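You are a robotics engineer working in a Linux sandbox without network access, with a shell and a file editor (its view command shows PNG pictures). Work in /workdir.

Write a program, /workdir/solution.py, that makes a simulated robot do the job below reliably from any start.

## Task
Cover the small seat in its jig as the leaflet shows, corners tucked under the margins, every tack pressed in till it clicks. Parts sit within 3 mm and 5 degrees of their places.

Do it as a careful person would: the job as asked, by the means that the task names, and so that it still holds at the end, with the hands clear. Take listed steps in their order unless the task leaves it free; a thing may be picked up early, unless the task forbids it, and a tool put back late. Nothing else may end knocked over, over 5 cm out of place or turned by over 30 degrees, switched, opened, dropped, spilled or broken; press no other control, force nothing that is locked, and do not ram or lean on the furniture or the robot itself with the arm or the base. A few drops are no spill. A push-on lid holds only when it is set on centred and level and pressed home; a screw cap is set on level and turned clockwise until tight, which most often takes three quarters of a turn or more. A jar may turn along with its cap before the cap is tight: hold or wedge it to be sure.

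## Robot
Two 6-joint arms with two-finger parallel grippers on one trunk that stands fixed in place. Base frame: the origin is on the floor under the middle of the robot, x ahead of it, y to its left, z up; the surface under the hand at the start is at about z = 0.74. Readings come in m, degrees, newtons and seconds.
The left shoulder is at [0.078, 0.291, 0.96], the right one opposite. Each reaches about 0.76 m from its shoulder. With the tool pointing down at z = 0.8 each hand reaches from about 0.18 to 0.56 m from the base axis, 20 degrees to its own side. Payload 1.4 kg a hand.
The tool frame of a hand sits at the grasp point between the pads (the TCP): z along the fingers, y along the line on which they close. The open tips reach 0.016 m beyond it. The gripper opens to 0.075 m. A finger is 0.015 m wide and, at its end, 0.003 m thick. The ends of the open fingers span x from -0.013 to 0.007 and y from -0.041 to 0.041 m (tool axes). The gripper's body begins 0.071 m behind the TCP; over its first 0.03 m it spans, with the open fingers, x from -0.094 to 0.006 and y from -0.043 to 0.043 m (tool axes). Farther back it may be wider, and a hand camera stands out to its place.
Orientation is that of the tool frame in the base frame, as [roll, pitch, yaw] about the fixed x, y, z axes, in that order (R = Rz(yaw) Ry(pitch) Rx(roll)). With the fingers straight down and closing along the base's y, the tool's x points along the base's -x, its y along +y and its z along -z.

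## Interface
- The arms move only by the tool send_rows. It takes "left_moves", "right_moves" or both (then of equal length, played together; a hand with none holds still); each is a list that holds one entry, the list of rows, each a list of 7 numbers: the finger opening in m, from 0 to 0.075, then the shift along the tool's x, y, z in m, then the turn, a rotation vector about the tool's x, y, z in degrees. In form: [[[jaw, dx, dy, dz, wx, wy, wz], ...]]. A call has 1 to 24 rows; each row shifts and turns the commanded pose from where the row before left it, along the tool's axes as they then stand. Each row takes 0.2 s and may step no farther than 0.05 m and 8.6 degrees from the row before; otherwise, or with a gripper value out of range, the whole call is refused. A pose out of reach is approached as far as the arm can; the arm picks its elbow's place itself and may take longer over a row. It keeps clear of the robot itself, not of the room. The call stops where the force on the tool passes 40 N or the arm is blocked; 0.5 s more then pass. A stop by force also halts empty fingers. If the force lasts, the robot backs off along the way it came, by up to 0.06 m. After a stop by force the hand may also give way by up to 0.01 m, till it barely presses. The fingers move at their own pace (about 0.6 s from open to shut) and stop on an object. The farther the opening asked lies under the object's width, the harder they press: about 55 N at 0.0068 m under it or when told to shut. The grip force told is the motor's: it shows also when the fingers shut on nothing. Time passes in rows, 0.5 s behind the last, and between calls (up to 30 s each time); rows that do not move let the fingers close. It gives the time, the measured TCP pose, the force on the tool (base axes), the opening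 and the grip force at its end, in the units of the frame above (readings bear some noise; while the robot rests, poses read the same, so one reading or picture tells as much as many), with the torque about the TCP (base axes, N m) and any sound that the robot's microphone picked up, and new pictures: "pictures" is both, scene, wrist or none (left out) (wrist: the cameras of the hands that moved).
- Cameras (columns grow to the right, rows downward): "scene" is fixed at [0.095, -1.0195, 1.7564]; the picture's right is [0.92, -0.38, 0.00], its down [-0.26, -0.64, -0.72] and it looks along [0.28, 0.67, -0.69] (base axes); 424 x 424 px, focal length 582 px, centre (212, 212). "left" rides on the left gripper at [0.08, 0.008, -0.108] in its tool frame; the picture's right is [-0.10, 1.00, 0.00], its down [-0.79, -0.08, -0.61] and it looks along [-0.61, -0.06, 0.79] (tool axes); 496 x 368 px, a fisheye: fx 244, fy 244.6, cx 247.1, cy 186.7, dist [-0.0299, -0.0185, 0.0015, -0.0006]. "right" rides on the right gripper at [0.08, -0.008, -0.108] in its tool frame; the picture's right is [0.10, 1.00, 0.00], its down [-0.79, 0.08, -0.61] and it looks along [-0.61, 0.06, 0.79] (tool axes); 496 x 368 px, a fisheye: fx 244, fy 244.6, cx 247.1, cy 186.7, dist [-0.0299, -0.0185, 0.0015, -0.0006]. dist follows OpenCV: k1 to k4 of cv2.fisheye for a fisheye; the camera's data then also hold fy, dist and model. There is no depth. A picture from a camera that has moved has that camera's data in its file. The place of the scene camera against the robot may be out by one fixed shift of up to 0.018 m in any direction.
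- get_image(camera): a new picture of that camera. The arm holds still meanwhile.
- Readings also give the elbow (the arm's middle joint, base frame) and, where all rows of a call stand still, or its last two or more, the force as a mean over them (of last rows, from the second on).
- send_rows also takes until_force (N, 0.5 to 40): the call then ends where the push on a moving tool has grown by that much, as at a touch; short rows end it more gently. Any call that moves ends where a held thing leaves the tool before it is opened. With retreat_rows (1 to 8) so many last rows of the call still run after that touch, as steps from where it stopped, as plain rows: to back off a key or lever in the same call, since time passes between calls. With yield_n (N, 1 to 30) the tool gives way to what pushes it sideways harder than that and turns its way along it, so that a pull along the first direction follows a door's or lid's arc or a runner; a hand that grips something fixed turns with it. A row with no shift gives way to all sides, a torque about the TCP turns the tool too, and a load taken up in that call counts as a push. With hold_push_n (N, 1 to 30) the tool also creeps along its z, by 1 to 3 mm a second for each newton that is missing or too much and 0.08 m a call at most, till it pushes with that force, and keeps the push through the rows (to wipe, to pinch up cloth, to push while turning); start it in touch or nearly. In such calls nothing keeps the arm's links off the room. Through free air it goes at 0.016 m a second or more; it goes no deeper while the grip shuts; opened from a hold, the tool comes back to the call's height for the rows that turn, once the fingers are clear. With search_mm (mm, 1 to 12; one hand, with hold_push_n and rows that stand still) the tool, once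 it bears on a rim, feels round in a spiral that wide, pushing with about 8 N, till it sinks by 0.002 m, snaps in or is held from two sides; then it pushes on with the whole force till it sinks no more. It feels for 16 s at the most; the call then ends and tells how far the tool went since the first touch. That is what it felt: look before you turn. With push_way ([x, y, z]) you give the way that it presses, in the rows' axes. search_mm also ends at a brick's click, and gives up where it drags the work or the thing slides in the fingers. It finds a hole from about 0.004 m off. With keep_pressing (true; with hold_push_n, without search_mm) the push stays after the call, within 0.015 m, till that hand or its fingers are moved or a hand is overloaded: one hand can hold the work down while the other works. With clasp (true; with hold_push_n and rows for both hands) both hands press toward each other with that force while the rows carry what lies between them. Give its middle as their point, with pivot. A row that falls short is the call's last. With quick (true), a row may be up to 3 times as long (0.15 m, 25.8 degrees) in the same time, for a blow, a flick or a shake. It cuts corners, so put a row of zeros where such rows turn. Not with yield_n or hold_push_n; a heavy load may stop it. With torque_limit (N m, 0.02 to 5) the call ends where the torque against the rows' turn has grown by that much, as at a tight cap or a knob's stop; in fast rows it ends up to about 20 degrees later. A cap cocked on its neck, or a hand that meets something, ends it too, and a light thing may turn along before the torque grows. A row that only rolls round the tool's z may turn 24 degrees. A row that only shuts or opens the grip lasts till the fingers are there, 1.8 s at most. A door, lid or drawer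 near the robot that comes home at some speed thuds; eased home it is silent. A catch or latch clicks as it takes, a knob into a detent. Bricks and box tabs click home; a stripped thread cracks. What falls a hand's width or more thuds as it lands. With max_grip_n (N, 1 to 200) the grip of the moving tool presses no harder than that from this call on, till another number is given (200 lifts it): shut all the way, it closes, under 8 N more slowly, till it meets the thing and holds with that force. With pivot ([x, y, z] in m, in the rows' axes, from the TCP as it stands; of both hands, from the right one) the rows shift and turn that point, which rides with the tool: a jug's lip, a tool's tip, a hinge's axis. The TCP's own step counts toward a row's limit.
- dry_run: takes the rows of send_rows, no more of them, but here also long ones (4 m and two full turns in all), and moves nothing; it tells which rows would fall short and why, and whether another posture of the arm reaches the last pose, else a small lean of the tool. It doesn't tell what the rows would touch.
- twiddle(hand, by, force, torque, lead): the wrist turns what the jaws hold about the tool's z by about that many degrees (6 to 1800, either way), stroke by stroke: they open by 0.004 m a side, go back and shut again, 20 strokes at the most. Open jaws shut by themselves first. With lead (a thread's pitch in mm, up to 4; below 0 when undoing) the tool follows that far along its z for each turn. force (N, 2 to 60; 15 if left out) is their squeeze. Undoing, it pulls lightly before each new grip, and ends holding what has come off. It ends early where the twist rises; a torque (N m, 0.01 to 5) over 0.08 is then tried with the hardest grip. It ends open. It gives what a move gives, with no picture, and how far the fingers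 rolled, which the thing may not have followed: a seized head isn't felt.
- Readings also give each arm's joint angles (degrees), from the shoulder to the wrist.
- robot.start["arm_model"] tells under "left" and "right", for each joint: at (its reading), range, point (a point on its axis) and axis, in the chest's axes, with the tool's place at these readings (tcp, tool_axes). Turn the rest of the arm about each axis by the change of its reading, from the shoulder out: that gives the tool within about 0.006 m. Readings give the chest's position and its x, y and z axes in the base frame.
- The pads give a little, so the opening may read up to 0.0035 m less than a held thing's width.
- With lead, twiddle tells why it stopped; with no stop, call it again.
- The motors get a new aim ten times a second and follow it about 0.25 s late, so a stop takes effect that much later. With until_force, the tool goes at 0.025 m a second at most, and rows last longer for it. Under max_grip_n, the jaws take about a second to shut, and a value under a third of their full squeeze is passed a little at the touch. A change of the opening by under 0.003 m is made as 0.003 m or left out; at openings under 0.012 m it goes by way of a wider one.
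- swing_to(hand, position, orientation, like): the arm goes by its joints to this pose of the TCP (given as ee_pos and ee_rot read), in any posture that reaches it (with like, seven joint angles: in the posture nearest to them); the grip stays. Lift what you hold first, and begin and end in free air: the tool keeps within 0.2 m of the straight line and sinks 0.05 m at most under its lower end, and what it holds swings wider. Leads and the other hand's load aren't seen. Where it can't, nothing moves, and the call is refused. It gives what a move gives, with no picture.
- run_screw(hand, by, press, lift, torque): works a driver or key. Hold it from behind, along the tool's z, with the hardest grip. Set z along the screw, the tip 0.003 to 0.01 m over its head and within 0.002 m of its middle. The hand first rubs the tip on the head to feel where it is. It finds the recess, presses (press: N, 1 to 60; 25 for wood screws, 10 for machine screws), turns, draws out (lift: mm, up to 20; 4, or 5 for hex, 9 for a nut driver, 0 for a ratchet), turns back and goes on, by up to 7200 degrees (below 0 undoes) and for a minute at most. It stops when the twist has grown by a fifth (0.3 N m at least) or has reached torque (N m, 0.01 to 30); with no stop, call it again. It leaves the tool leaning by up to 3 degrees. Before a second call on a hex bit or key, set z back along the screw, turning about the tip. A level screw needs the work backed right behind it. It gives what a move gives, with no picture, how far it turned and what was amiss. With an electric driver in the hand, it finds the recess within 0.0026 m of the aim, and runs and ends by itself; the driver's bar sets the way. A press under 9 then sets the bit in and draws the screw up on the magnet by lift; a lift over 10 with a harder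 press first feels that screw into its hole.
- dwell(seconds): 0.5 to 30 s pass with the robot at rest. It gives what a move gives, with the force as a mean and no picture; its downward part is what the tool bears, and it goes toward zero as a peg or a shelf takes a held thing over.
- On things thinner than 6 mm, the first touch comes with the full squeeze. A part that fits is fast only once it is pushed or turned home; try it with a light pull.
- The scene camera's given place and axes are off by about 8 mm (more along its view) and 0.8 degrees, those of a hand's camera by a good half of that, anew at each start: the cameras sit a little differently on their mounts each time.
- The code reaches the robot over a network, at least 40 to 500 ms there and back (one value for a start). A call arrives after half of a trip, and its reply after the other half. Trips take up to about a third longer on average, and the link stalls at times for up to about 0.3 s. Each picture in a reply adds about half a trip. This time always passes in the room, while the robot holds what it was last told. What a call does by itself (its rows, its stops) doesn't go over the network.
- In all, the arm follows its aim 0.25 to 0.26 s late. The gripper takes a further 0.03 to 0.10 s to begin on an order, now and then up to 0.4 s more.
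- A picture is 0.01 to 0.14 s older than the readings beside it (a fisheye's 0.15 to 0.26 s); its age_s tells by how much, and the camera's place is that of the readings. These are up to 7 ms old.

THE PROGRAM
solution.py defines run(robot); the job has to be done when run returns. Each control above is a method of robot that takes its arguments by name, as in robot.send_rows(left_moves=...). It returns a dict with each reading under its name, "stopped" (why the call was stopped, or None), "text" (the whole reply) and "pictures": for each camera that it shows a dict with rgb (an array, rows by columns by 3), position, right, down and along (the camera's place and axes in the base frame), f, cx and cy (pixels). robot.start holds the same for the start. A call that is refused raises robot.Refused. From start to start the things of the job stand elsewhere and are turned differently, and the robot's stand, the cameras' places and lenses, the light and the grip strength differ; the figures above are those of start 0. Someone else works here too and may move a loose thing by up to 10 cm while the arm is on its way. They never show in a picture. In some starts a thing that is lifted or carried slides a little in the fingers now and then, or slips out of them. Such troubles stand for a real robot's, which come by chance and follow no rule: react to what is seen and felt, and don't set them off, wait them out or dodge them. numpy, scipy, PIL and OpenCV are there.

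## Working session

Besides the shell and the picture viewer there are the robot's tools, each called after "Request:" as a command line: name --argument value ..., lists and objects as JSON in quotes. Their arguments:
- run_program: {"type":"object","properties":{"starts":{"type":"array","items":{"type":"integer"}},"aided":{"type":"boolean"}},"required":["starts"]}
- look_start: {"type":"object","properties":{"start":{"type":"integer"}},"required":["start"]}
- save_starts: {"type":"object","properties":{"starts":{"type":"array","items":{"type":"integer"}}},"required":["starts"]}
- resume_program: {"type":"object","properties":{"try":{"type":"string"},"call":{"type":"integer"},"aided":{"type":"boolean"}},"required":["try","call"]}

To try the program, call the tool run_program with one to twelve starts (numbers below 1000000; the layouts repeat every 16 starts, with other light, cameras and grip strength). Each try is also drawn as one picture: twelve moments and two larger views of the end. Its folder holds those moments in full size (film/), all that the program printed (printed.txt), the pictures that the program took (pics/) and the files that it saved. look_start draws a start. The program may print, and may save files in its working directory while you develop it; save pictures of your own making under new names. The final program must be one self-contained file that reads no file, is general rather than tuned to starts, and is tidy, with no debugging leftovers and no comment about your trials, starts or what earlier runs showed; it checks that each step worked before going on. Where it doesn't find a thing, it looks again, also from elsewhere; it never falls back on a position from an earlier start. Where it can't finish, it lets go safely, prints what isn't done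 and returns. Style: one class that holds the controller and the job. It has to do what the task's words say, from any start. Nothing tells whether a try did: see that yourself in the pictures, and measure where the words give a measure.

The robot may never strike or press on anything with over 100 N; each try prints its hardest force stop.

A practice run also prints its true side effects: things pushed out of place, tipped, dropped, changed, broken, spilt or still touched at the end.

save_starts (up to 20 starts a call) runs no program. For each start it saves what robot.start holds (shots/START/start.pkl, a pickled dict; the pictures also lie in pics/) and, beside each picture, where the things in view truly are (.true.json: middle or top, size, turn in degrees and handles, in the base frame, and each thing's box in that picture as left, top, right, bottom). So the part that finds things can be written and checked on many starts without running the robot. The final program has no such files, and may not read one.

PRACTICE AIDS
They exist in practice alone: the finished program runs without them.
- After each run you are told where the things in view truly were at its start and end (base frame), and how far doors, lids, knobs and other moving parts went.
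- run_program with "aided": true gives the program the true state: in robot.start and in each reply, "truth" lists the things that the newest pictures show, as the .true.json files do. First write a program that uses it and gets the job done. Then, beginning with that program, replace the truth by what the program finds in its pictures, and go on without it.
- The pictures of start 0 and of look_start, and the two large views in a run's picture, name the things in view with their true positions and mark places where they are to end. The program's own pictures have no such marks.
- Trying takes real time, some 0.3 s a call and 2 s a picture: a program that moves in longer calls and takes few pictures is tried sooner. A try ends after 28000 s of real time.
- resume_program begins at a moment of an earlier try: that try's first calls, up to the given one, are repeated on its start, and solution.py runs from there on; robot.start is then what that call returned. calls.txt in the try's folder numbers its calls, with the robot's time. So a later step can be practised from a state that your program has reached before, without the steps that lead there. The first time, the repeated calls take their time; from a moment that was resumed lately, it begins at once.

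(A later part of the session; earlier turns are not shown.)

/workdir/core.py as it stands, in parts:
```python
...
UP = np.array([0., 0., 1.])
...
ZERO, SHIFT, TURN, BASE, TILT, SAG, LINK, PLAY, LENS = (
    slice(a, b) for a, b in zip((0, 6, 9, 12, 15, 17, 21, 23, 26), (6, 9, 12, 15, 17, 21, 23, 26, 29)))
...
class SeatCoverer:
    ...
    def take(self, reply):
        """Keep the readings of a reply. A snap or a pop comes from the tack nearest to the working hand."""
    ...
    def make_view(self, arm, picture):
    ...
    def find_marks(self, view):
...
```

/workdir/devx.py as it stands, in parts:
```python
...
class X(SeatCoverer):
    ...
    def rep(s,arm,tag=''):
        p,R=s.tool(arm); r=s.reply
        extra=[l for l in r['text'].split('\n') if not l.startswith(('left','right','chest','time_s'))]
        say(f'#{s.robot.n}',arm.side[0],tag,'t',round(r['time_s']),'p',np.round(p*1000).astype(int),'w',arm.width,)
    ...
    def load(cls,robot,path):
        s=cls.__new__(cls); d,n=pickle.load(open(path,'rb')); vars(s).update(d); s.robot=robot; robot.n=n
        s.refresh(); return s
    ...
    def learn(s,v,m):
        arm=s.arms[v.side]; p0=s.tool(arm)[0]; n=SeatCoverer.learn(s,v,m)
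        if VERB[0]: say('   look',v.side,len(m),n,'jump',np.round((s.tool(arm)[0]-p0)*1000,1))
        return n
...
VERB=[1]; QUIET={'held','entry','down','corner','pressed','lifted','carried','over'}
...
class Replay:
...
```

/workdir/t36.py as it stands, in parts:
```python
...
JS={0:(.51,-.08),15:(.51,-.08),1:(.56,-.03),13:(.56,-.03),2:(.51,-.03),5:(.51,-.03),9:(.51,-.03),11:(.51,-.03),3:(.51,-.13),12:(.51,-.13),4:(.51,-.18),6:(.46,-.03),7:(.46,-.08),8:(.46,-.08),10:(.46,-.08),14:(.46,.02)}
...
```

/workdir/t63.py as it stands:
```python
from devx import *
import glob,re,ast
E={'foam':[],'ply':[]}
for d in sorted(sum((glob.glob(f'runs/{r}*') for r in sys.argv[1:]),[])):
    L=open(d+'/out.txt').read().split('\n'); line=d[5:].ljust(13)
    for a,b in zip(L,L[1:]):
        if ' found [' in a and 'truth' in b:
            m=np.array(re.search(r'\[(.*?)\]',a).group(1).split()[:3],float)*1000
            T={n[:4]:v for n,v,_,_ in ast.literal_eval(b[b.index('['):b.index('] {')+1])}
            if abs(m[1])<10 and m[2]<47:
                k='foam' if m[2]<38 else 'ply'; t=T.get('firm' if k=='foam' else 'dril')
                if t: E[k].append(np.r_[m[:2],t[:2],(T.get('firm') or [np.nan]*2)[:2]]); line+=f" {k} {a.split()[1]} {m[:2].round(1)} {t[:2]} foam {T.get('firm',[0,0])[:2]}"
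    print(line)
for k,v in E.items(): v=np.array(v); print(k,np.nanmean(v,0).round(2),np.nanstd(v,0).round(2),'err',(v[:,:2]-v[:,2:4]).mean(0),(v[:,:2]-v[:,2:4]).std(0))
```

Request:
run_program --starts '[2,909,925,924,4,14,6,1,7,12]' --aided true

```text
start 2: the program ran to its end; ended at 183 s after 87 calls; force stops 0; side effects: none; picture: runs/052_start2/film.png
truly, at the start (base frame, m): firm foam slab middle [0.535, 0.275, 0.775], turned -90.0 degrees; drilled seat ply middle [0.535, -0.335, 0.765], turned -90.0 degrees; press tack middle [0.29, 0.115, 0.75], turned -173.0 degrees; press tack middle [0.354, 0.441, 0.748], turned 165.0 degrees; press tack middle [0.312, 0.213, 0.76], turned -88.0 degrees; press tack middle [0.284, 0.028, 0.748], turned -50.0 degrees; press tack middle [0.366, 0.23, 0.766], turned -10.0 degrees; press tack middle [0.351, -0.142, 0.76], turned -3.0 degrees; press tack middle [0.343, -0.504, 0.748], turned 4.0 degrees; press tack middle [0.331, -0.398, 0.76], turned 135.0 degrees; press tack middle [0.332, -0.245, 0.76], turned -3.0 degrees; press tack middle [0.357, -0.206, 0.76], turned -167.0 degrees; front left linen corner middle [0.418, 0.087, 0.811], turned to -35.1 degrees (shut -60.0, open 93.0); front linen margin middle [0.404, -0.03, 0.812], turned to -35.1 degrees (shut -60.0, open 93.0); front right linen corner middle [0.418, -0.147, 0.811], turned to -35.1 degrees (shut -60.0, open 93.0); left linen margin middle [0.51, 0.101, 0.812], turned to -35.1 degrees (shut -60.0, open 93.0)
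truly, at the end (base frame, m): firm foam slab middle [0.512, -0.029, 0.771], turned -90.0 degrees; drilled seat ply middle [0.511, -0.031, 0.79], turned -90.0 degrees; press tack middle [0.29, 0.115, 0.75], turned -174.0 degrees; press tack middle [0.354, 0.441, 0.748], turned 165.0 degrees; press tack middle [0.312, 0.213, 0.76], turned -87.0 degrees; press tack middle [0.284, 0.028, 0.748], turned -50.0 degrees; press tack middle [0.366, 0.23, 0.766], turned -10.0 degrees; press tack middle [0.351, -0.138, 0.76], turned 83.0 degrees; press tack middle [0.343, -0.504, 0.748], turned 4.0 degrees; press tack middle [0.331, -0.398, 0.76], turned 135.0 degrees; press tack middle [0.332, -0.241, 0.76], turned 84.0 degrees; press tack middle [0.356, -0.203, 0.76], turned 106.0 degrees; front linen margin middle [0.404, -0.03, 0.812], turned to -35.7 degrees (shut -60.0, open 93.0); sewn linen cover middle [0.511, -0.03, 0.774], turned -90.0 degrees; right linen margin middle [0.512, -0.161, 0.812], turned to -35.3 degrees (shut -60.0, open 93.0); covering jig middle [0.48, -0.03, 0.753], turned -90.0 degrees
truly, parts that move: front left linen corner turns from -60 (shut) to 93 (open) degrees: -35.1 at the start, -35.1 to -35.1 on the way, -35.1 at the end; front linen margin turns from -60 (shut) to 93 (open) degrees: -35.1 at the start, -35.7 to -35.1 on the way, -35.7 at the end; front right linen corner turns from -60 (shut) to 93 (open) degrees: -35.1 at the start, -35.4 to -35.1 on the way, -35.4 at the end; left linen margin turns from -60 (shut) to 93 (open) degrees: -35.1 at the start, -40.4 to -35.1 on the way, -40.4 at the end; back left linen corner turns from -60 (shut) to 93 (open) degrees: -35.1 at the start, -35.1 to -35.1 on the way, -35.1 at the end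; yellow air stapler magazine slide slides from 0 (shut) to 110 (open) mm: 0 at the start, 0 to 0 on the way, 0 at the end; right linen margin turns from -60 (shut) to 93 (open) degrees: -35.1 at the start, -35.3 to -35.1 on the way, -35.3 at the end; back right linen corner turns from -60 (shut) to 93 (open) degrees: -35.1 at the start, -35.2 to -35.1 on the way, -35.2 at the end

start 909: the program ran to its end; ended at 202 s after 87 calls; force stops 0; side effects: none; picture: runs/052_start909/film.png
truly, at the start (base frame, m): firm foam slab middle [0.585, 0.275, 0.775], turned -90.0 degrees; drilled seat ply middle [0.585, -0.335, 0.765], turned -90.0 degrees; press tack middle [0.409, 0.028, 0.76], turned 159.0 degrees; press tack middle [0.467, 0.282, 0.76], turned 145.0 degrees; press tack middle [0.421, 0.435, 0.748], turned 74.0 degrees; press tack middle [0.358, 0.176, 0.76], turned -89.0 degrees; press tack middle [0.444, 0.226, 0.76], turned 97.0 degrees; press tack middle [0.453, -0.399, 0.76], turned 176.0 degrees; press tack middle [0.385, -0.387, 0.76], turned -63.0 degrees; press tack middle [0.458, -0.35, 0.76], turned 173.0 degrees; press tack middle [0.373, -0.353, 0.76], turned 66.0 degrees; press tack middle [0.368, -0.301, 0.76], turned 77.0 degrees; front left linen corner middle [0.468, 0.087, 0.811], turned to -35.1 degrees (shut -60.0, open 93.0); left linen margin middle [0.56, 0.101, 0.812], turned to -35.1 degrees (shut -60.0, open 93.0); front linen margin middle [0.454, -0.03, 0.812], turned to -35.1 degrees (shut -60.0, open 93.0); front right linen corner middle [0.468, -0.147, 0.811], turned to -35.1 degrees (shut -60.0, open 93.0)
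truly, at the end (base frame, m): firm foam slab middle [0.561, -0.029, 0.771], turned -90.0 degrees; drilled seat ply middle [0.562, -0.029, 0.79], turned -90.0 degrees; press tack middle [0.41, 0.032, 0.76], turned 73.0 degrees; press tack middle [0.469, 0.285, 0.76], turned 58.0 degrees; press tack middle [0.421, 0.435, 0.748], turned 74.0 degrees; press tack middle [0.362, 0.176, 0.76], turned -2.0 degrees; press tack middle [0.447, 0.226, 0.76], turned 10.0 degrees; press tack middle [0.453, -0.396, 0.76], turned 89.0 degrees; press tack middle [0.388, -0.386, 0.76], turned 24.0 degrees; press tack middle [0.458, -0.346, 0.76], turned 87.0 degrees; press tack middle [0.376, -0.354, 0.76], turned -20.0 degrees; press tack middle [0.371, -0.302, 0.76], turned -9.0 degrees; front linen margin middle [0.45, -0.029, 0.807], turned to -60.0 degrees (shut -60.0, open 93.0); sewn linen cover middle [0.561, -0.029, 0.774], turned -90.0 degrees; covering jig middle [0.53, -0.03, 0.753], turned -90.0 degrees; right linen margin middle [0.562, -0.16, 0.812], turned to -35.1 degrees (shut -60.0, open 93.0)
truly, parts that move: front left linen corner turns from -60 (shut) to 93 (open) degrees: -35.1 at the start, -35.1 to -35.1 on the way, -35.1 at the end; left linen margin turns from -60 (shut) to 93 (open) degrees: -35.1 at the start, -35.2 to -35.1 on the way, -35.2 at the end; front linen margin turns from -60 (shut) to 93 (open) degrees: -35.1 at the start, -60 to -35.1 on the way, -60 at the end; front right linen corner turns from -60 (shut) to 93 (open) degrees: -35.1 at the start, -35.4 to -35.1 on the way, -35.4 at the end; right linen margin turns from -60 (shut) to 93 (open) degrees: -35.1 at the start, -35.1 to -35 on the way, -35.1 at the end; yellow air stapler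 magazine slide slides from 0 (shut) to 110 (open) mm: 0 at the start, 0 to 0 on the way, 0 at the end; back right linen corner turns from -60 (shut) to 93 (open) degrees: -35.1 at the start, -35.4 to -35.1 on the way, -35.4 at the end; back left linen corner turns from -60 (shut) to 93 (open) degrees: -35.1 at the start, -35.1 to -35.1 on the way, -35.1 at the end

start 925: the program ran to its end; ended at 241 s after 89 calls; force stops 0; side effects: none; picture: runs/052_start925/film.png
truly, at the start (base frame, m): firm foam slab middle [0.585, 0.275, 0.775], turned -90.0 degrees; drilled seat ply middle [0.585, -0.335, 0.765], turned -90.0 degrees; press tack middle [0.409, 0.028, 0.76], turned 159.0 degrees; press tack middle [0.467, 0.282, 0.76], turned 145.0 degrees; press tack middle [0.421, 0.435, 0.748], turned 75.0 degrees; press tack middle [0.358, 0.176, 0.76], turned -89.0 degrees; press tack middle [0.444, 0.226, 0.76], turned 97.0 degrees; press tack middle [0.453, -0.399, 0.76], turned 176.0 degrees; press tack middle [0.385, -0.387, 0.76], turned -62.0 degrees; press tack middle [0.458, -0.35, 0.76], turned 173.0 degrees; press tack middle [0.373, -0.353, 0.76], turned 66.0 degrees; press tack middle [0.368, -0.301, 0.76], turned 77.0 degrees; front left linen corner middle [0.468, 0.087, 0.811], turned to -35.1 degrees (shut -60.0, open 93.0); front linen margin middle [0.454, -0.03, 0.812], turned to -35.1 degrees (shut -60.0, open 93.0); left linen margin middle [0.56, 0.101, 0.812], turned to -35.1 degrees (shut -60.0, open 93.0); front right linen corner middle [0.468, -0.147, 0.811], turned to -35.1 degrees (shut -60.0, open 93.0)
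truly, at the end (base frame, m): firm foam slab middle [0.562, -0.03, 0.771], turned -90.0 degrees; drilled seat ply middle [0.561, -0.031, 0.79], turned -90.0 degrees; press tack middle [0.41, 0.032, 0.76], turned 73.0 degrees; press tack middle [0.469, 0.285, 0.76], turned 58.0 degrees; press tack middle [0.421, 0.435, 0.748], turned 75.0 degrees; press tack middle [0.362, 0.176, 0.76], turned -2.0 degrees; press tack middle [0.447, 0.226, 0.76], turned 10.0 degrees; press tack middle [0.453, -0.396, 0.76], turned 89.0 degrees; press tack middle [0.388, -0.386, 0.76], turned 24.0 degrees; press tack middle [0.458, -0.346, 0.76], turned 87.0 degrees; press tack middle [0.376, -0.354, 0.76], turned -20.0 degrees; press tack middle [0.371, -0.302, 0.76], turned -9.0 degrees; front linen margin middle [0.454, -0.03, 0.811], turned to -39.1 degrees (shut -60.0, open 93.0); sewn linen cover middle [0.561, -0.03, 0.774], turned -90.0 degrees; covering jig middle [0.53, -0.03, 0.753], turned -90.0 degrees; front right linen corner middle [0.469, -0.147, 0.811], turned to -35.9 degrees (shut -60.0, open 93.0)
truly, parts that move: front left linen corner turns from -60 (shut) to 93 (open) degrees: -35.1 at the start, -35.2 to -35.1 on the way, -35.2 at the end; front linen margin turns from -60 (shut) to 93 (open) degrees: -35.1 at the start, -39.1 to -35.1 on the way, -39.1 at the end; left linen margin turns from -60 (shut) to 93 (open) degrees: -35.1 at the start, -36.8 to -35.1 on the way, -36.8 at the end; front right linen corner turns from -60 (shut) to 93 (open) degrees: -35.1 at the start, -35.9 to -35.1 on the way, -35.9 at the end; right linen margin turns from -60 (shut) to 93 (open) degrees: -35.1 at the start, -39.8 to -35.1 on the way, -39.8 at the end; yellow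 air stapler magazine slide slides from 0 (shut) to 110 (open) mm: 0 at the start, 0 to 0 on the way, 0 at the end; back right linen corner turns from -60 (shut) to 93 (open) degrees: -35.1 at the start, -35.5 to -35.1 on the way, -35.5 at the end; back left linen corner turns from -60 (shut) to 93 (open) degrees: -35.1 at the start, -35.2 to -35.1 on the way, -35.2 at the end

start 924: the program ran to its end; ended at 226 s after 106 calls; force stops 0; side effects: none; picture: runs/052_start924/film.png
truly, at the start (base frame, m): firm foam slab middle [0.535, 0.175, 0.775], turned -90.0 degrees; drilled seat ply middle [0.535, -0.435, 0.765], turned -90.0 degrees; press tack middle [0.34, 0.03, 0.76], turned 107.0 degrees; press tack middle [0.326, -0.127, 0.76], turned 133.0 degrees; press tack middle [0.413, 0.11, 0.76], turned -67.0 degrees; press tack middle [0.331, 0.394, 0.748], turned -121.0 degrees; press tack middle [0.335, 0.169, 0.76], turned 90.0 degrees; press tack middle [0.416, -0.471, 0.76], turned 66.0 degrees; press tack middle [0.335, -0.336, 0.76], turned -87.0 degrees; press tack middle [0.402, -0.278, 0.76], turned 101.0 degrees; press tack middle [0.344, -0.249, 0.76], turned 28.0 degrees; press tack middle [0.337, -0.41, 0.76], turned -103.0 degrees; front linen margin middle [0.403, -0.13, 0.812], turned to -35.1 degrees (shut -60.0, open 93.0); front right linen corner middle [0.418, -0.247, 0.811], turned to -35.1 degrees (shut -60.0, open 93.0); front left linen corner middle [0.418, -0.013, 0.811], turned to -35.1 degrees (shut -60.0, open 93.0); right linen margin middle [0.51, -0.261, 0.812], turned to -35.1 degrees (shut -60.0, open 93.0)
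truly, at the end (base frame, m): firm foam slab middle [0.511, -0.129, 0.771], turned -90.0 degrees; drilled seat ply middle [0.512, -0.129, 0.79], turned -90.0 degrees; press tack middle [0.344, 0.031, 0.76], turned 20.0 degrees; press tack middle [0.328, -0.124, 0.76], turned 46.0 degrees; press tack middle [0.416, 0.111, 0.76], turned 19.0 degrees; press tack middle [0.331, 0.394, 0.748], turned -121.0 degrees; press tack middle [0.339, 0.169, 0.76], turned 4.0 degrees; press tack middle [0.419, -0.472, 0.76], turned -20.0 degrees; press tack middle [0.338, -0.336, 0.76], turned 0.0 degrees; press tack middle [0.405, -0.278, 0.76], turned 15.0 degrees; press tack middle [0.346, -0.253, 0.76], turned -58.0 degrees; press tack middle [0.34, -0.411, 0.76], turned -17.0 degrees; sewn linen cover middle [0.511, -0.129, 0.774], turned -90.0 degrees; front linen margin middle [0.405, -0.129, 0.812], turned to -36.4 degrees (shut -60.0, open 93.0); back linen margin middle [0.622, -0.129, 0.809], turned to -51.8 degrees (shut -60.0, open 93.0); covering jig middle [0.48, -0.13, 0.753], turned -90.0 degrees
truly, parts that move: front linen margin turns from -60 (shut) to 93 (open) degrees: -35.1 at the start, -36.4 to -35.1 on the way, -36.4 at the end; front right linen corner turns from -60 (shut) to 93 (open) degrees: -35.1 at the start, -35.8 to -35.1 on the way, -35.8 at the end; front left linen corner turns from -60 (shut) to 93 (open) degrees: -35.1 at the start, -35.4 to -35.1 on the way, -35.4 at the end; right linen margin turns from -60 (shut) to 93 (open) degrees: -35.1 at the start, -35.6 to -35.1 on the way, -35.6 at the end; back right linen corner turns from -60 (shut) to 93 (open) degrees: -35.1 at the start, -60 to -35.1 on the way, -60 at the end; yellow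 air stapler magazine slide slides from 0 (shut) to 110 (open) mm: 0 at the start, 0 to 0 on the way, 0 at the end; left linen margin turns from -60 (shut) to 93 (open) degrees: -35.1 at the start, -39.5 to -35.1 on the way, -39.5 at the end; yellow air stapler trigger turns from 0 (shut) to 14 (open) degrees: -0 at the start, -0 to -0 on the way, -0 at the end

start 4: the program ran to its end; ended at 307 s after 131 calls; force stops 0; side effects: none; picture: runs/052_start4/film.png
truly, at the start (base frame, m): firm foam slab middle [0.535, 0.125, 0.775], turned -90.0 degrees; drilled seat ply middle [0.535, -0.485, 0.765], turned -90.0 degrees; press tack middle [0.32, -0.176, 0.76], turned -106.0 degrees; press tack middle [0.399, 0.132, 0.76], turned -9.0 degrees; press tack middle [0.289, 0.084, 0.75], turned -172.0 degrees; press tack middle [0.408, 0.06, 0.76], turned 91.0 degrees; press tack middle [0.325, 0.142, 0.76], turned 0.0 degrees; press tack middle [0.306, -0.581, 0.76], turned -5.0 degrees; press tack middle [0.398, -0.58, 0.76], turned 86.0 degrees; press tack middle [0.288, -0.302, 0.748], turned -103.0 degrees; press tack middle [0.285, -0.495, 0.751], turned 137.0 degrees; press tack middle [0.369, -0.322, 0.76], turned -56.0 degrees; front left linen corner middle [0.418, -0.063, 0.811], turned to -35.1 degrees (shut -60.0, open 93.0); left linen margin middle [0.51, -0.049, 0.812], turned to -35.1 degrees (shut -60.0, open 93.0); front right linen corner middle [0.418, -0.297, 0.811], turned to -35.1 degrees (shut -60.0, open 93.0); front linen margin middle [0.403, -0.18, 0.812], turned to -35.1 degrees (shut -60.0, open 93.0)
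truly, at the end (base frame, m): firm foam slab middle [0.51, -0.181, 0.771], turned -90.0 degrees; drilled seat ply middle [0.51, -0.182, 0.79], turned -90.0 degrees; press tack middle [0.324, -0.177, 0.76], turned -19.0 degrees; press tack middle [0.399, 0.135, 0.76], turned 78.0 degrees; press tack middle [0.289, 0.086, 0.749], turned 142.0 degrees; press tack middle [0.412, 0.06, 0.76], turned 4.0 degrees; press tack middle [0.325, 0.146, 0.76], turned 87.0 degrees; press tack middle [0.306, -0.577, 0.76], turned 82.0 degrees; press tack middle [0.401, -0.58, 0.76], turned 0.0 degrees; press tack middle [0.288, -0.302, 0.748], turned -103.0 degrees; press tack middle [0.372, -0.32, 0.76], turned 31.0 degrees; sewn linen cover middle [0.51, -0.181, 0.774], turned -90.0 degrees; front linen margin middle [0.4, -0.182, 0.809], turned to -49.8 degrees (shut -60.0, open 93.0); back linen margin middle [0.618, -0.18, 0.811], turned to -41.6 degrees (shut -60.0, open 93.0); covering jig middle [0.48, -0.18, 0.753], turned -90.0 degrees; left linen margin middle [0.509, -0.049, 0.812], turned to -35.3 degrees (shut -60.0, open 93.0)
truly, parts that move: front left linen corner turns from -60 (shut) to 93 (open) degrees: -35.1 at the start, -35.2 to -35.1 on the way, -35.2 at the end; left linen margin turns from -60 (shut) to 93 (open) degrees: -35.1 at the start, -35.3 to -35.1 on the way, -35.3 at the end; front right linen corner turns from -60 (shut) to 93 (open) degrees: -35.1 at the start, -35.2 to -35.1 on the way, -35.2 at the end; front linen margin turns from -60 (shut) to 93 (open) degrees: -35.1 at the start, -49.8 to -35.1 on the way, -49.8 at the end; yellow air stapler magazine slide slides from 0 (shut) to 110 (open) mm: 0 at the start, 0 to 0 on the way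, 0 at the end; right linen margin turns from -60 (shut) to 93 (open) degrees: -35.1 at the start, -35.2 to -35.1 on the way, -35.2 at the end; yellow air stapler trigger turns from 0 (shut) to 14 (open) degrees: -0 at the start, -0 to -0 on the way, -0 at the end; back right linen corner turns from -60 (shut) to 93 (open) degrees: -35.1 at the start, -47.9 to -35.1 on the way, -47.9 at the end

start 14: the program ran to its end; ended at 212 s after 93 calls; force stops 0; side effects: none; picture: runs/052_start14/film.png
truly, at the start (base frame, m): firm foam slab middle [0.485, 0.325, 0.775], turned -90.0 degrees; drilled seat ply middle [0.485, -0.285, 0.765], turned -90.0 degrees; press tack middle [0.235, 0.408, 0.748], turned -126.0 degrees; press tack middle [0.301, 0.188, 0.76], turned 25.0 degrees; press tack middle [0.258, 0.161, 0.76], turned -115.0 degrees; press tack middle [0.272, 0.244, 0.76], turned 56.0 degrees; press tack middle [0.294, 0.362, 0.76], turned 170.0 degrees; press tack middle [0.232, -0.104, 0.748], turned 86.0 degrees; press tack middle [0.233, -0.006, 0.748], turned -110.0 degrees; press tack middle [0.282, -0.12, 0.76], turned -53.0 degrees; press tack middle [0.27, -0.271, 0.76], turned 78.0 degrees; press tack middle [0.349, -0.168, 0.76], turned 81.0 degrees; front linen margin middle [0.354, 0.02, 0.812], turned to -35.1 degrees (shut -60.0, open 93.0); front right linen corner middle [0.368, -0.097, 0.811], turned to -35.1 degrees (shut -60.0, open 93.0); front left linen corner middle [0.368, 0.137, 0.811], turned to -35.1 degrees (shut -60.0, open 93.0); left linen margin middle [0.46, 0.151, 0.812], turned to -35.1 degrees (shut -60.0, open 93.0)
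truly, at the end (base frame, m): firm foam slab middle [0.461, 0.021, 0.771], turned -90.0 degrees; drilled seat ply middle [0.462, 0.021, 0.79], turned -90.0 degrees; press tack middle [0.235, 0.408, 0.748], turned -126.0 degrees; press tack middle [0.301, 0.188, 0.76], turned 25.0 degrees; press tack middle [0.272, 0.244, 0.76], turned 56.0 degrees; press tack middle [0.294, 0.362, 0.76], turned 170.0 degrees; press tack middle [0.232, -0.104, 0.748], turned 86.0 degrees; press tack middle [0.233, -0.006, 0.748], turned -110.0 degrees; press tack middle [0.282, -0.12, 0.76], turned -53.0 degrees; press tack middle [0.27, -0.271, 0.76], turned 78.0 degrees; press tack middle [0.349, -0.168, 0.76], turned 81.0 degrees; sewn linen cover middle [0.461, 0.021, 0.774], turned -90.0 degrees; front linen margin middle [0.353, 0.021, 0.811], turned to -41.0 degrees (shut -60.0, open 93.0); covering jig middle [0.43, 0.02, 0.753], turned -90.0 degrees; back linen margin middle [0.57, 0.021, 0.81], turned to -45.3 degrees (shut -60.0, open 93.0); right linen margin middle [0.462, -0.11, 0.812], turned to -35.6 degrees (shut -60.0, open 93.0)
truly, parts that move: front linen margin turns from -60 (shut) to 93 (open) degrees: -35.1 at the start, -41 to -35.1 on the way, -41 at the end; front right linen corner turns from -60 (shut) to 93 (open) degrees: -35.1 at the start, -35.3 to -35.1 on the way, -35.3 at the end; front left linen corner turns from -60 (shut) to 93 (open) degrees: -35.1 at the start, -35.4 to -35.1 on the way, -35.4 at the end; left linen margin turns from -60 (shut) to 93 (open) degrees: -35.1 at the start, -35.8 to -35.1 on the way, -35.8 at the end; back left linen corner turns from -60 (shut) to 93 (open) degrees: -35.1 at the start, -35.2 to -35.1 on the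 way, -35.2 at the end; right linen margin turns from -60 (shut) to 93 (open) degrees: -35.1 at the start, -35.6 to -35.1 on the way, -35.6 at the end; back right linen corner turns from -60 (shut) to 93 (open) degrees: -35.1 at the start, -35.3 to -35.1 on the way, -35.3 at the end; back linen margin turns from -60 (shut) to 93 (open) degrees: -35.1 at the start, -45.3 to -35.1 on the way, -45.3 at the end

start 6: the program ran to its end; ended at 177 s after 83 calls; force stops 0; side effects: none; picture: runs/052_start6/film.png
truly, at the start (base frame, m): firm foam slab middle [0.485, 0.275, 0.775], turned -90.0 degrees; drilled seat ply middle [0.485, -0.335, 0.765], turned -90.0 degrees; press tack middle [0.261, 0.162, 0.76], turned -80.0 degrees; press tack middle [0.334, 0.433, 0.748], turned -92.0 degrees; press tack middle [0.271, 0.241, 0.76], turned 25.0 degrees; press tack middle [0.265, 0.02, 0.76], turned -135.0 degrees; press tack middle [0.235, 0.308, 0.748], turned 16.0 degrees; press tack middle [0.257, -0.163, 0.76], turned -101.0 degrees; press tack middle [0.261, -0.425, 0.76], turned -63.0 degrees; press tack middle [0.27, -0.236, 0.76], turned -65.0 degrees; press tack middle [0.27, -0.202, 0.76], turned -64.0 degrees; press tack middle [0.36, -0.403, 0.76], turned 6.0 degrees; front right linen corner middle [0.368, -0.147, 0.811], turned to -35.1 degrees (shut -60.0, open 93.0); right linen margin middle [0.46, -0.161, 0.812], turned to -35.1 degrees (shut -60.0, open 93.0); front left linen corner middle [0.368, 0.087, 0.811], turned to -35.1 degrees (shut -60.0, open 93.0); left linen margin middle [0.46, 0.101, 0.812], turned to -35.1 degrees (shut -60.0, open 93.0)
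truly, at the end (base frame, m): firm foam slab middle [0.459, -0.027, 0.771], turned -90.0 degrees; drilled seat ply middle [0.459, -0.028, 0.79], turned -90.0 degrees; press tack middle [0.265, 0.163, 0.76], turned 6.0 degrees; press tack middle [0.334, 0.433, 0.748], turned -92.0 degrees; press tack middle [0.273, 0.238, 0.76], turned -61.0 degrees; press tack middle [0.267, 0.017, 0.76], turned -48.0 degrees; press tack middle [0.235, 0.308, 0.748], turned 16.0 degrees; press tack middle [0.26, -0.164, 0.76], turned -14.0 degrees; press tack middle [0.264, -0.424, 0.76], turned 23.0 degrees; press tack middle [0.36, -0.406, 0.76], turned -80.0 degrees; front linen margin middle [0.352, -0.029, 0.812], turned to -35.7 degrees (shut -60.0, open 93.0); sewn linen cover middle [0.459, -0.029, 0.774], turned -90.0 degrees; covering jig middle [0.43, -0.03, 0.753], turned -90.0 degrees; back linen margin middle [0.566, -0.029, 0.812], turned to -35.3 degrees (shut -60.0, open 93.0); left linen margin middle [0.459, 0.103, 0.812], turned to -35.2 degrees (shut -60.0, open 93.0); right linen margin middle [0.459, -0.16, 0.812], turned to -35.3 degrees (shut -60.0, open 93.0)
truly, parts that move: front right linen corner turns from -60 (shut) to 93 (open) degrees: -35.1 at the start, -35.2 to -35.1 on the way, -35.2 at the end; right linen margin turns from -60 (shut) to 93 (open) degrees: -35.1 at the start, -35.3 to -35.1 on the way, -35.3 at the end; front left linen corner turns from -60 (shut) to 93 (open) degrees: -35.1 at the start, -35.1 to -35.1 on the way, -35.1 at the end; left linen margin turns from -60 (shut) to 93 (open) degrees: -35.1 at the start, -35.2 to -35.1 on the way, -35.2 at the end; back right linen corner turns from -60 (shut) to 93 (open) degrees: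 -35.1 at the start, -35.2 to -35.1 on the way, -35.2 at the end; front linen margin turns from -60 (shut) to 93 (open) degrees: -35.1 at the start, -35.7 to -35.1 on the way, -35.7 at the end; yellow air stapler magazine slide slides from 0 (shut) to 110 (open) mm: 0 at the start, 0 to 0 on the way, 0 at the end; back left linen corner turns from -60 (shut) to 93 (open) degrees: -35.1 at the start, -35.1 to -35.1 on the way, -35.1 at the end

start 1: the program ran to its end; ended at 202 s after 87 calls; force stops 0; side effects: none; picture: runs/052_start1/film.png
truly, at the start (base frame, m): firm foam slab middle [0.585, 0.275, 0.775], turned -90.0 degrees; drilled seat ply middle [0.585, -0.335, 0.765], turned -90.0 degrees; press tack middle [0.398, 0.15, 0.76], turned 53.0 degrees; press tack middle [0.336, 0.083, 0.748], turned -107.0 degrees; press tack middle [0.372, 0.002, 0.76], turned 58.0 degrees; press tack middle [0.365, 0.331, 0.76], turned 5.0 degrees; press tack middle [0.419, 0.411, 0.76], turned -2.0 degrees; press tack middle [0.423, -0.077, 0.76], turned -34.0 degrees; press tack middle [0.341, -0.42, 0.748], turned 100.0 degrees; press tack middle [0.377, -0.367, 0.76], turned 12.0 degrees; press tack middle [0.428, -0.175, 0.76], turned -54.0 degrees; press tack middle [0.452, -0.334, 0.76], turned -99.0 degrees; front left linen corner middle [0.468, 0.087, 0.811], turned to -35.1 degrees (shut -60.0, open 93.0); front linen margin middle [0.454, -0.03, 0.812], turned to -35.1 degrees (shut -60.0, open 93.0); left linen margin middle [0.56, 0.101, 0.812], turned to -35.1 degrees (shut -60.0, open 93.0); front right linen corner middle [0.468, -0.147, 0.811], turned to -35.1 degrees (shut -60.0, open 93.0)
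truly, at the end (base frame, m): firm foam slab middle [0.562, -0.029, 0.771], turned -90.0 degrees; drilled seat ply middle [0.562, -0.03, 0.79], turned -90.0 degrees; press tack middle [0.398, 0.15, 0.76], turned 53.0 degrees; press tack middle [0.336, 0.083, 0.748], turned -107.0 degrees; press tack middle [0.372, 0.002, 0.76], turned 58.0 degrees; press tack middle [0.365, 0.331, 0.76], turned 5.0 degrees; press tack middle [0.419, 0.411, 0.76], turned 5.0 degrees; press tack middle [0.423, -0.077, 0.76], turned -34.0 degrees; press tack middle [0.428, -0.175, 0.76], turned -54.0 degrees; front linen margin middle [0.451, -0.029, 0.809], turned to -50.1 degrees (shut -60.0, open 93.0); sewn linen cover middle [0.561, -0.029, 0.774], turned -90.0 degrees; covering jig middle [0.53, -0.03, 0.753], turned -90.0 degrees; right linen margin middle [0.562, -0.161, 0.812], turned to -35.6 degrees (shut -60.0, open 93.0); front right linen corner middle [0.469, -0.147, 0.811], turned to -36.4 degrees (shut -60.0, open 93.0); back linen margin middle [0.668, -0.029, 0.812], turned to -35.9 degrees (shut -60.0, open 93.0); left linen margin middle [0.561, 0.103, 0.812], turned to -35.9 degrees (shut -60.0, open 93.0)
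truly, parts that move: front left linen corner turns from -60 (shut) to 93 (open) degrees: -35.1 at the start, -36.6 to -35.1 on the way, -36.6 at the end; front linen margin turns from -60 (shut) to 93 (open) degrees: -35.1 at the start, -50.1 to -35.1 on the way, -50.1 at the end; left linen margin turns from -60 (shut) to 93 (open) degrees: -35.1 at the start, -35.9 to -35.1 on the way, -35.9 at the end; front right linen corner turns from -60 (shut) to 93 (open) degrees: -35.1 at the start, -36.4 to -35.1 on the way, -36.4 at the end; right linen margin turns from -60 (shut) to 93 (open) degrees: -35.1 at the start, -35.6 to -35.1 on the way, -35.6 at the end; yellow air stapler magazine slide slides from 0 (shut) to 110 (open) mm: 0 at the start, 0 to 0 on the way, 0 at the end; back right linen corner turns from -60 (shut) to 93 (open) degrees: -35.1 at the start, -36 to -35.1 on the way, -36 at the end; back left linen corner turns from -60 (shut) to 93 (open) degrees: -35.1 at the start, -36.9 to -35.1 on the way, -36.9 at the end

start 7: the program ran to its end; ended at 201 s after 88 calls; force stops 0; side effects: none; picture: runs/052_start7/film.png
truly, at the start (base frame, m): firm foam slab middle [0.485, 0.225, 0.775], turned -90.0 degrees; drilled seat ply middle [0.485, -0.385, 0.765], turned -90.0 degrees; press tack middle [0.356, 0.146, 0.76], turned -36.0 degrees; press tack middle [0.265, 0.057, 0.76], turned 25.0 degrees; press tack middle [0.266, 0.225, 0.76], turned 48.0 degrees; press tack middle [0.273, 0.17, 0.76], turned 120.0 degrees; press tack middle [0.34, 0.339, 0.76], turned 131.0 degrees; press tack middle [0.344, -0.267, 0.76], turned 158.0 degrees; press tack middle [0.242, -0.425, 0.748], turned 121.0 degrees;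 press tack middle [0.306, -0.059, 0.76], turned -79.0 degrees; press tack middle [0.271, -0.177, 0.76], turned -7.0 degrees; press tack middle [0.343, -0.358, 0.76], turned -152.0 degrees; front left linen corner middle [0.368, 0.037, 0.811], turned to -35.1 degrees (shut -60.0, open 93.0); left linen margin middle [0.46, 0.051, 0.812], turned to -35.1 degrees (shut -60.0, open 93.0); front right linen corner middle [0.368, -0.197, 0.811], turned to -35.1 degrees (shut -60.0, open 93.0); right linen margin middle [0.46, -0.211, 0.812], turned to -35.1 degrees (shut -60.0, open 93.0)
truly, at the end (base frame, m): firm foam slab middle [0.459, -0.078, 0.771], turned -90.0 degrees; drilled seat ply middle [0.459, -0.078, 0.79], turned -90.0 degrees; press tack middle [0.358, 0.149, 0.76], turned 50.0 degrees; press tack middle [0.267, 0.054, 0.76], turned -62.0 degrees; press tack middle [0.269, 0.223, 0.76], turned -38.0 degrees; press tack middle [0.277, 0.172, 0.76], turned 34.0 degrees; press tack middle [0.343, 0.342, 0.76], turned 45.0 degrees; press tack middle [0.345, -0.263, 0.76], turned 72.0 degrees; press tack middle [0.31, -0.058, 0.76], turned 8.0 degrees; press tack middle [0.271, -0.173, 0.76], turned 80.0 degrees; press tack middle [0.344, -0.361, 0.76], turned -65.0 degrees; sewn linen cover middle [0.459, -0.079, 0.774], turned -90.0 degrees; back linen margin middle [0.565, -0.079, 0.812], turned to -35.2 degrees (shut -60.0, open 93.0); front linen margin middle [0.351, -0.079, 0.811], turned to -40.3 degrees (shut -60.0, open 93.0); left linen margin middle [0.459, 0.054, 0.811], turned to -41.8 degrees (shut -60.0, open 93.0); covering jig middle [0.43, -0.08, 0.753], turned -90.0 degrees
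truly, parts that move: front left linen corner turns from -60 (shut) to 93 (open) degrees: -35.1 at the start, -35.1 to -35.1 on the way, -35.1 at the end; left linen margin turns from -60 (shut) to 93 (open) degrees: -35.1 at the start, -41.8 to -35.1 on the way, -41.8 at the end; front right linen corner turns from -60 (shut) to 93 (open) degrees: -35.1 at the start, -35.3 to -35.1 on the way, -35.3 at the end; right linen margin turns from -60 (shut) to 93 (open) degrees: -35.1 at the start, -35.3 to -35.1 on the way, -35.3 at the end; front linen margin turns from -60 (shut) to 93 (open) degrees: -35.1 at the start, -40.3 to -35.1 on the way, -40.3 at the end; back right linen corner turns from -60 (shut) to 93 (open) degrees: -35.1 at the start, -35.2 to -35.1 on the way, -35.2 at the end; yellow air stapler magazine slide slides from 0 (shut) to 110 (open) mm: 0 at the start, 0 to 0 on the way, 0 at the end; back left linen corner turns from -60 (shut) to 93 (open) degrees: -35.1 at the start, -35.1 to -35.1 on the way, -35.1 at the end

start 12: the program ran to its end; ended at 233 s after 100 calls; force stops 0; side effects: none; picture: runs/052_start12/film.png
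truly, at the start (base frame, m): firm foam slab middle [0.535, 0.175, 0.775], turned -90.0 degrees; drilled seat ply middle [0.535, -0.435, 0.765], turned -90.0 degrees; press tack middle [0.34, 0.03, 0.76], turned 107.0 degrees; press tack middle [0.326, -0.127, 0.76], turned 133.0 degrees; press tack middle [0.413, 0.11, 0.76], turned -67.0 degrees; press tack middle [0.331, 0.394, 0.748], turned -121.0 degrees; press tack middle [0.335, 0.169, 0.76], turned 90.0 degrees; press tack middle [0.416, -0.471, 0.76], turned 66.0 degrees; press tack middle [0.335, -0.336, 0.76], turned -87.0 degrees; press tack middle [0.402, -0.278, 0.76], turned 101.0 degrees; press tack middle [0.344, -0.249, 0.76], turned 28.0 degrees; press tack middle [0.337, -0.41, 0.76], turned -103.0 degrees; front linen margin middle [0.403, -0.13, 0.812], turned to -35.1 degrees (shut -60.0, open 93.0); front left linen corner middle [0.418, -0.013, 0.811], turned to -35.1 degrees (shut -60.0, open 93.0); front right linen corner middle [0.418, -0.247, 0.811], turned to -35.1 degrees (shut -60.0, open 93.0); left linen margin middle [0.51, 0.001, 0.812], turned to -35.1 degrees (shut -60.0, open 93.0)
truly, at the end (base frame, m): firm foam slab middle [0.511, -0.129, 0.771], turned -90.0 degrees; drilled seat ply middle [0.512, -0.13, 0.79], turned -90.0 degrees; press tack middle [0.344, 0.031, 0.76], turned 20.0 degrees; press tack middle [0.328, -0.124, 0.76], turned 46.0 degrees; press tack middle [0.417, 0.111, 0.76], turned 19.0 degrees; press tack middle [0.331, 0.394, 0.748], turned -121.0 degrees; press tack middle [0.339, 0.169, 0.76], turned 4.0 degrees; press tack middle [0.419, -0.472, 0.76], turned -20.0 degrees; press tack middle [0.338, -0.336, 0.76], turned 0.0 degrees;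 press tack middle [0.405, -0.278, 0.76], turned 15.0 degrees; press tack middle [0.342, -0.246, 0.76], turned 115.0 degrees; press tack middle [0.34, -0.411, 0.76], turned -17.0 degrees; sewn linen cover middle [0.511, -0.129, 0.774], turned -90.0 degrees; front linen margin middle [0.405, -0.129, 0.812], turned to -35.3 degrees (shut -60.0, open 93.0); back linen margin middle [0.62, -0.13, 0.81], turned to -44.9 degrees (shut -60.0, open 93.0); covering jig middle [0.48, -0.13, 0.753], turned -90.0 degrees
truly, parts that move: front linen margin turns from -60 (shut) to 93 (open) degrees: -35.1 at the start, -35.3 to -35.1 on the way, -35.3 at the end; front left linen corner turns from -60 (shut) to 93 (open) degrees: -35.1 at the start, -35.5 to -35.1 on the way, -35.5 at the end; front right linen corner turns from -60 (shut) to 93 (open) degrees: -35.1 at the start, -35.2 to -35 on the way, -35.2 at the end; left linen margin turns from -60 (shut) to 93 (open) degrees: -35.1 at the start, -35.9 to -35.1 on the way, -35.9 at the end; right linen margin turns from -60 (shut) to 93 (open) degrees: -35.1 at the start, -35.5 to -35.1 on the way, -35.5 at the end; back right linen corner turns from -60 (shut) to 93 (open) degrees: -35.1 at the start, -38.3 to -35.1 on the way, -38.3 at the end; yellow air stapler magazine slide slides from 0 (shut) to 110 (open) mm: 0 at the start, 0 to 0 on the way, 0 at the end; yellow air stapler trigger turns from 0 (shut) to 14 (open) degrees: -0 at the start, -0 to -0 on the way, -0 at the end
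```

```bash
cd /workdir && cat > t64.py <<'E'
from devx import *
import glob,re
from t36 import JS
E=[]
for d in sorted(sum((glob.glob(f'runs/{r}*') for r in sys.argv[1:]),[])):
    if 'all ten' not in open(d+'/out.txt').read(): continue
    log=pickle.load(open(d+'/log.pkl','rb')); J=np.array(JS[int(d.split('start')[1])%16]); last={}
    for _,_,r in log:
        for t in r.get('truth') or []:
            for k in ('foam','ply','sewn'):
                if k in t['name']: last[k]=t
        T=[t['centre'][:2] for t in r.get('truth') or [] if 'tack' in t['name'] and abs(t['centre'][2]-0.798)<0.002]
        if len(T)==10: tk=((np.mean(T,0)-J)*1000).round(1)
    f=lambda k:((np.array(last[k]['centre'][:2])-J)*1000).round(1)
    D,n=pickle.load(open(d+'/end.pkl','rb')); m=D['fit'][D['ply'].part]
    ey=np.array([D['fit'][fl.part][:3]-fl.pivot for fl in D['margins']]).mean(0)
    print(d[5:].ljust(13),'foam',f('foam'),'ply',f('ply'),'tacks',tk,'cover',f('sewn'),'meas',(m[:3]*1000).round(1),'flaps',(ey*1000).round(1),D['active'].side); E.append(np.r_[m[:2]*1000-tk,f('ply')-tk,f('foam')-tk,f('foam')-f('sewn'),f('ply')-f('sewn')])
print(np.mean(E,0).round(2),np.std(E,0).round(2))
E
python t64.py 043 047 051; python t63.py 052
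```

```text
043_start0    foam [2. 1.] ply [1. 0.] tacks [ 1.  -0.5] cover [1. 0.] meas [ 0.7 -0.2 43.3] flaps [0.4 0.7 0. ] right
043_start1    foam [2. 2.] ply [2. 1.] tacks [2. 1.] cover [2. 1.] meas [ 0.9  0.1 43.2] flaps [0.1 0.5 0.1] left
043_start4    foam [0. 1.] ply [2. 0.] tacks [ 2.2 -0. ] cover [1. 0.] meas [ 1.4 -0.1 43.1] flaps [-0.1 -0.3  0. ] right
043_start5    foam [-1.  2.] ply [0. 0.] tacks [ 0. -0.] cover [0. 1.] meas [-0.4  0.4 43.2] flaps [-0.5  0.6 -0. ] right
043_start6    foam [ 0. -1.] ply [ 2. -1.] tacks [ 1.6 -1. ] cover [ 1. -1.] meas [-0.3 -0.4 43.3] flaps [-0.5  0.1 -0. ] left
043_start7    foam [0. 2.] ply [1. 1.] tacks [0.6 1. ] cover [0. 1.] meas [-0.2  1.  43.1] flaps [-0.4  0.9  0. ] right
047_start11   foam [2. 0.] ply [2. 0.] tacks [ 2. -0.] cover [2. 1.] meas [ 2.   0.8 43.1] flaps [0.9 0.4 0. ] left
047_start12   foam [0. 1.] ply [1. 1.] tacks [1. 1.] cover [1. 0.] meas [ 1.   0.9 42.8] flaps [0.1 0.4 0.1] right
047_start13   foam [2. 1.] ply [2. 1.] tacks [2. 1.] cover [2. 1.] meas [ 2.3  0.7 43.2] flaps [0.7 0.5 0. ] right
047_start14   foam [ 2. -1.] ply [ 2. -1.] tacks [ 2. -1.] cover [ 2. -1.] meas [ 1.4 -0.2 43.1] flaps [0.6 0.2 0. ] left
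047_start8    foam [0. 2.] ply [0. 1.] tacks [0.4 1.3] cover [0. 1.] meas [-0.5  0.9 43.1] flaps [-0.5  0.8 -0. ] left
051_start10   foam [2. 1.] ply [2. 1.] tacks [2. 1.] cover [2. 1.] meas [ 1.8  1.2 43.3] flaps [1.  0.6 0. ] right
051_start15   foam [2. 2.] ply [2. 1.] tacks [2.3 1. ] cover [2. 1.] meas [ 1.8  0.7 43.2] flaps [0.9 0.7 0.1] left
051_start3    foam [1. 2.] ply [1. 1.] tacks [1.4 1. ] cover [1. 1.] meas [ 1.2  0.6 43.2] flaps [0.8 0.5 0.1] right
051_start9    foam [1. 0.] ply [ 2. -1.] tacks [ 2.4 -1. ] cover [ 2. -1.] meas [ 1.8 -0.8 43.3] flaps [ 0.7 -0.2  0. ] left
051_start904  foam [2. 2.] ply [2. 0.] tacks [2.  0.3] cover [1. 1.] meas [ 1.1  0.4 43.2] flaps [0.7 0.6 0. ] left
051_start913  foam [0. 1.] ply [0. 0.] tacks [-0.2  0.5] cover [0. 1.] meas [ 0.5  0.4 43.2] flaps [ 0.5 -0.1  0. ] left
[-0.49  0.06 -0.04 -0.04 -0.45  0.73 -0.18  0.59  0.24 -0.18] [0.58 0.43 0.24 0.2  0.75 0.63 0.62 0.6  0.42 0.51]
052_start1    foam r [ 2.2 -0.1] [2.0, 0.0] foam [2.0, 0.0] ply r [ 1.  -0.6] [2.0, 0.0] foam [2.0, 1.0]
052_start12   foam r [-0.3 -0.9] [-1.0, -1.0] foam [-1.0, -1.0] ply r [1.2 0.1] [2.0, 0.0] foam [1.0, 1.0]
052_start14   foam l [-0.8 -1.2] [0.0, -3.0] foam [0.0, -3.0] ply l [ 0.4 -0.1] [2.0, 1.0] foam [1.0, 1.0]
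052_start2    foam r [1.1 0.7] [2.0, 1.0] foam [2.0, 1.0] ply r [-0.7 -1.3] [1.0, -1.0] foam [2.0, 1.0]
052_start4    foam r [1.7 0.7] [1.0, 1.0] foam [1.0, 1.0] ply r [-0.4 -1.5] [0.0, -2.0] foam [0.0, -1.0]
052_start6    foam r [1.  0.9] [1.0, 0.0] foam [1.0, 0.0] ply r [-1.   0.9] [-1.0, 2.0] foam [-1.0, 3.0]
052_start7    foam r [ 1.7 -0.2] [2.0, 1.0] foam [2.0, 1.0] ply r [-0.3  0.4] [-1.0, 2.0] foam [-1.0, 2.0]
052_start909  foam r [ 0.4 -0.1] [0.0, 0.0] foam [0.0, 0.0] ply r [1.1 0.2] [2.0, 1.0] foam [1.0, 1.0]
052_start924  foam r [ 0.9 -0.2] [1.0, -1.0] foam [1.0, -1.0] ply r [1.1 0.1] [2.0, 1.0] foam [1.0, 1.0]
052_start925  foam r [ 1.5 -0.2] [2.0, 1.0] foam [2.0, 1.0] ply r [-0.3 -1.2] [1.0, -1.0] foam [2.0, 0.0]
foam [ 0.94 -0.06  1.   -0.1   1.   -0.1 ] [0.89 0.64 1.   1.22 1.   1.22] err [-0.06  0.04] [0.5426 0.8811]
ply [ 0.21 -0.3   1.    0.3   0.8   1.  ] [0.8  0.77 1.18 1.27 1.08 1.  ] err [-0.79 -0.6 ] [0.6935 0.5983]
```

```bash
cd /workdir && cat dev.py | head -30; tail -3 runs/051_start15/calls.txt; tail -2 runs/051_start15/out.txt; cat mk.py; tail -4 runs/051_start904/calls.txt
```

```text
import numpy as np, pickle, os, sys, time
from scipy.spatial.transform import Rotation as Rot
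from kin import *
np.set_printoptions(precision=4,suppress=True,linewidth=200)
DOWN=np.diag([-1.,1,-1])
def Rz(a): return rv([0,0,np.radians(a)])
def Ry(a): return rv([0,np.radians(a),0])
def Rx(a): return rv([np.radians(a),0,0])
def ori(yaw=0,pitch=0,roll=0):
    "pitch>0: fingers point forward (away from the camera side)"
    return Rz(yaw)@DOWN@Ry(-pitch)@Rx(roll)
class Dev:
    def __init__(s,robot):
        s.r=robot; s.last=robot.start; s.log=[]; s.cmd={}; s.jaw={}
        for h in ['left','right']:
            s.cmd[h]=s.pose(h); s.jaw[h]=min(0.075,robot.start[h+'_width'])
        s.log.append(('start',{},robot.start)); s.truth=robot.start.get('truth')
    def pose(s,h): return np.array(s.last[h+'_ee_pos']),rpy(s.last[h+'_ee_rot'])
    def call(s,name,tag=None,**k):
        r=getattr(s.r,name)(**k)
        if 'time_s' in r: s.last=r
        if 'truth' in r: s.truth=r['truth']
        s.log.append((tag or name,k,r)); return r
    def rows(s,h,wps,jaw,step=0.04,turn=8):
        p,R=s.cmd[h]; out=[]
        for w in wps:
            p1,R1=np.array(w[0],float),w[1]
            if R1 is None: R1=R
            st=w[2] if len(w)>2 else step
            v=logm(R.T@R1); n=max(1,int(np.ceil(max(np.linalg.norm(p1-p)/st,np.degrees(np.linalg.norm(v))/turn))))
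585 1369.5 s send_rows
586 1375.0 s send_rows
587 1376.2 s send_rows
['home', 'home', 'home', 'home', 'home', 'home', 'home', 'home', 'home', 'home'] cpu 24 t 1376.2
CHECKPOINT end 587
"mk.py RUN CALL...: replay a run with its own core and save the states after these calls"
import os,sys
run=sys.argv[1]; os.environ['CORE']=f'/workdir/runs/{run}'
from devx import *
import devx,core
core.print=lambda *a:None; devx.say=lambda *a:None; VERB[0]=0
r=Replay(run); want=[int(a) for a in sys.argv[2:]]
class Done(BaseException): pass
class Y(X):
    def take(s,reply):
        X.take(s,reply)
        if r.n in want:
            s.save(f'/workdir/runs/{run}/c{r.n}'); print('saved',r.n,reply['time_s'],'aim off',np.round(s.lag(s.active)*1000) if s.active else '')
        if r.n>=max(want): raise Done
base=f'/workdir/runs/{run}/base.txt'
try:
    if os.path.exists(base):
        s=Y.load(r,open(base).read().strip()); s.set_tacks()
    else: Y(r).run()
except Done: pass
661 1637.4 s send_rows
662 1638.3 s send_rows
663 1643.9 s send_rows
664 1645.2 s send_rows
```

```bash
cd /workdir && cat > t65.py <<'E'
from devx import *
import devx,glob
from t36 import JS
VERB[0]=0
def variant(jig,common):
    class V(X):
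        def loosen(self):
            ways = np.zeros((len(self.fit), 8))
            for arm in self.arms.values():
                foot = self.heading.T @ (arm.points[0] - self.origin)
                ways[arm.params][BASE, :3] = np.c_[jig * np.eye(3)[:, :2], 0.002 * np.cross(UP, foot)]
                ways[arm.params][ZERO.start, 2] = 0.002 * arm.axes[0, 2]
            ways[self.ply.part][:2, 3:5] = 0.0004 * np.eye(2)
            for thing in [self.ply] + self.margins:
                ways[thing.part][:2, 5:7] = common * np.eye(2)
            self.covariance = self.covariance + ways @ ways.T
            self.prior, self.sureness, self.sightings = self.fit.copy(), np.linalg.inv(self.covariance), []
    return V
E=[]
for d in sorted(sum((glob.glob(f'runs/{r}*') for r in sys.argv[1:]),[])):
    if 'all ten' not in open(d+'/out.txt').read(): continue
    J=np.array(JS[int(d.split('start')[1])%16]); row=[]
    for jig,common in ((0.0012,0),(0.0012,0.001),(0.0005,0.001)):
        r=Replay(d[5:]); s=variant(jig,common).load(r,d+'/folded.pkl'); r.i=r.n; s.loosen(); errs=[]
        while r.i<len(r.log)-1:
            name,k,_=r.log[r.i+1]; s.active=s.arms['left' if 'left_moves' in k else 'right']; rep=r.send_rows(); s.take(rep)
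            if k.get('quick'): s.loosen()
            if rep['pictures'] and not (r.i+1<len(r.log) and r.log[r.i+1][1].get('pictures')):
                v=s.make_view(s.active,rep['pictures'][s.active.side]); s.learn(v,s.find_marks(v))
            T=[t['centre'][:2] for t in rep.get('truth') or [] if 'tack' in t['name'] and abs(t['centre'][2]-0.798)<0.002]
            if len(T)==10: tk=(np.mean(T,0)-J)*1000
        p=s.ply.part; row+=list(s.fit[p][:2]*1000-tk)+[np.sqrt(s.covariance[p,p][0,0])*1000]
    print(d[5:].ljust(13),np.round(row,1),flush=True); E.append(row)
print(np.mean(E,0).round(2),np.std(E,0).round(2))
E
python t65.py 051 047_start1 
```

```text
047_start11   [-0.   0.8  0.4  0.2  0.6  0.6  0.1  0.4  0.5]
047_start12   [-0.1 -0.1  0.3  0.  -0.5  0.5  0.1 -0.3  0.4]
047_start13   [ 0.3 -0.3  0.3  0.6 -0.2  0.4  0.7 -0.1  0.4]
047_start14   [-0.7  0.6  0.5  0.2  0.3  0.9  0.2  0.1  0.7]
051_start10   [-0.2  0.2  0.4  0.2 -0.1  0.5  0.1 -0.   0.4]
051_start15   [-0.5 -0.2  0.5 -0.3  0.1  0.9 -0.4 -0.   0.7]
051_start3    [-0.2 -0.4  0.3 -0.  -0.1  0.4  0.1 -0.1  0.4]
051_start9    [-0.7  0.1  0.5  0.2 -0.4  0.9  0.2 -0.4  0.7]
051_start904  [-0.9  0.1  0.5 -0.5  0.1  0.9 -0.5  0.2  0.7]
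051_start913  [ 0.7 -0.   0.5  0.  -0.5  0.9 -0.1 -0.4  0.7]
[-0.22  0.08  0.41  0.05 -0.07  0.69  0.05 -0.07  0.57] [0.46 0.36 0.06 0.3  0.33 0.23 0.31 0.25 0.14]
```

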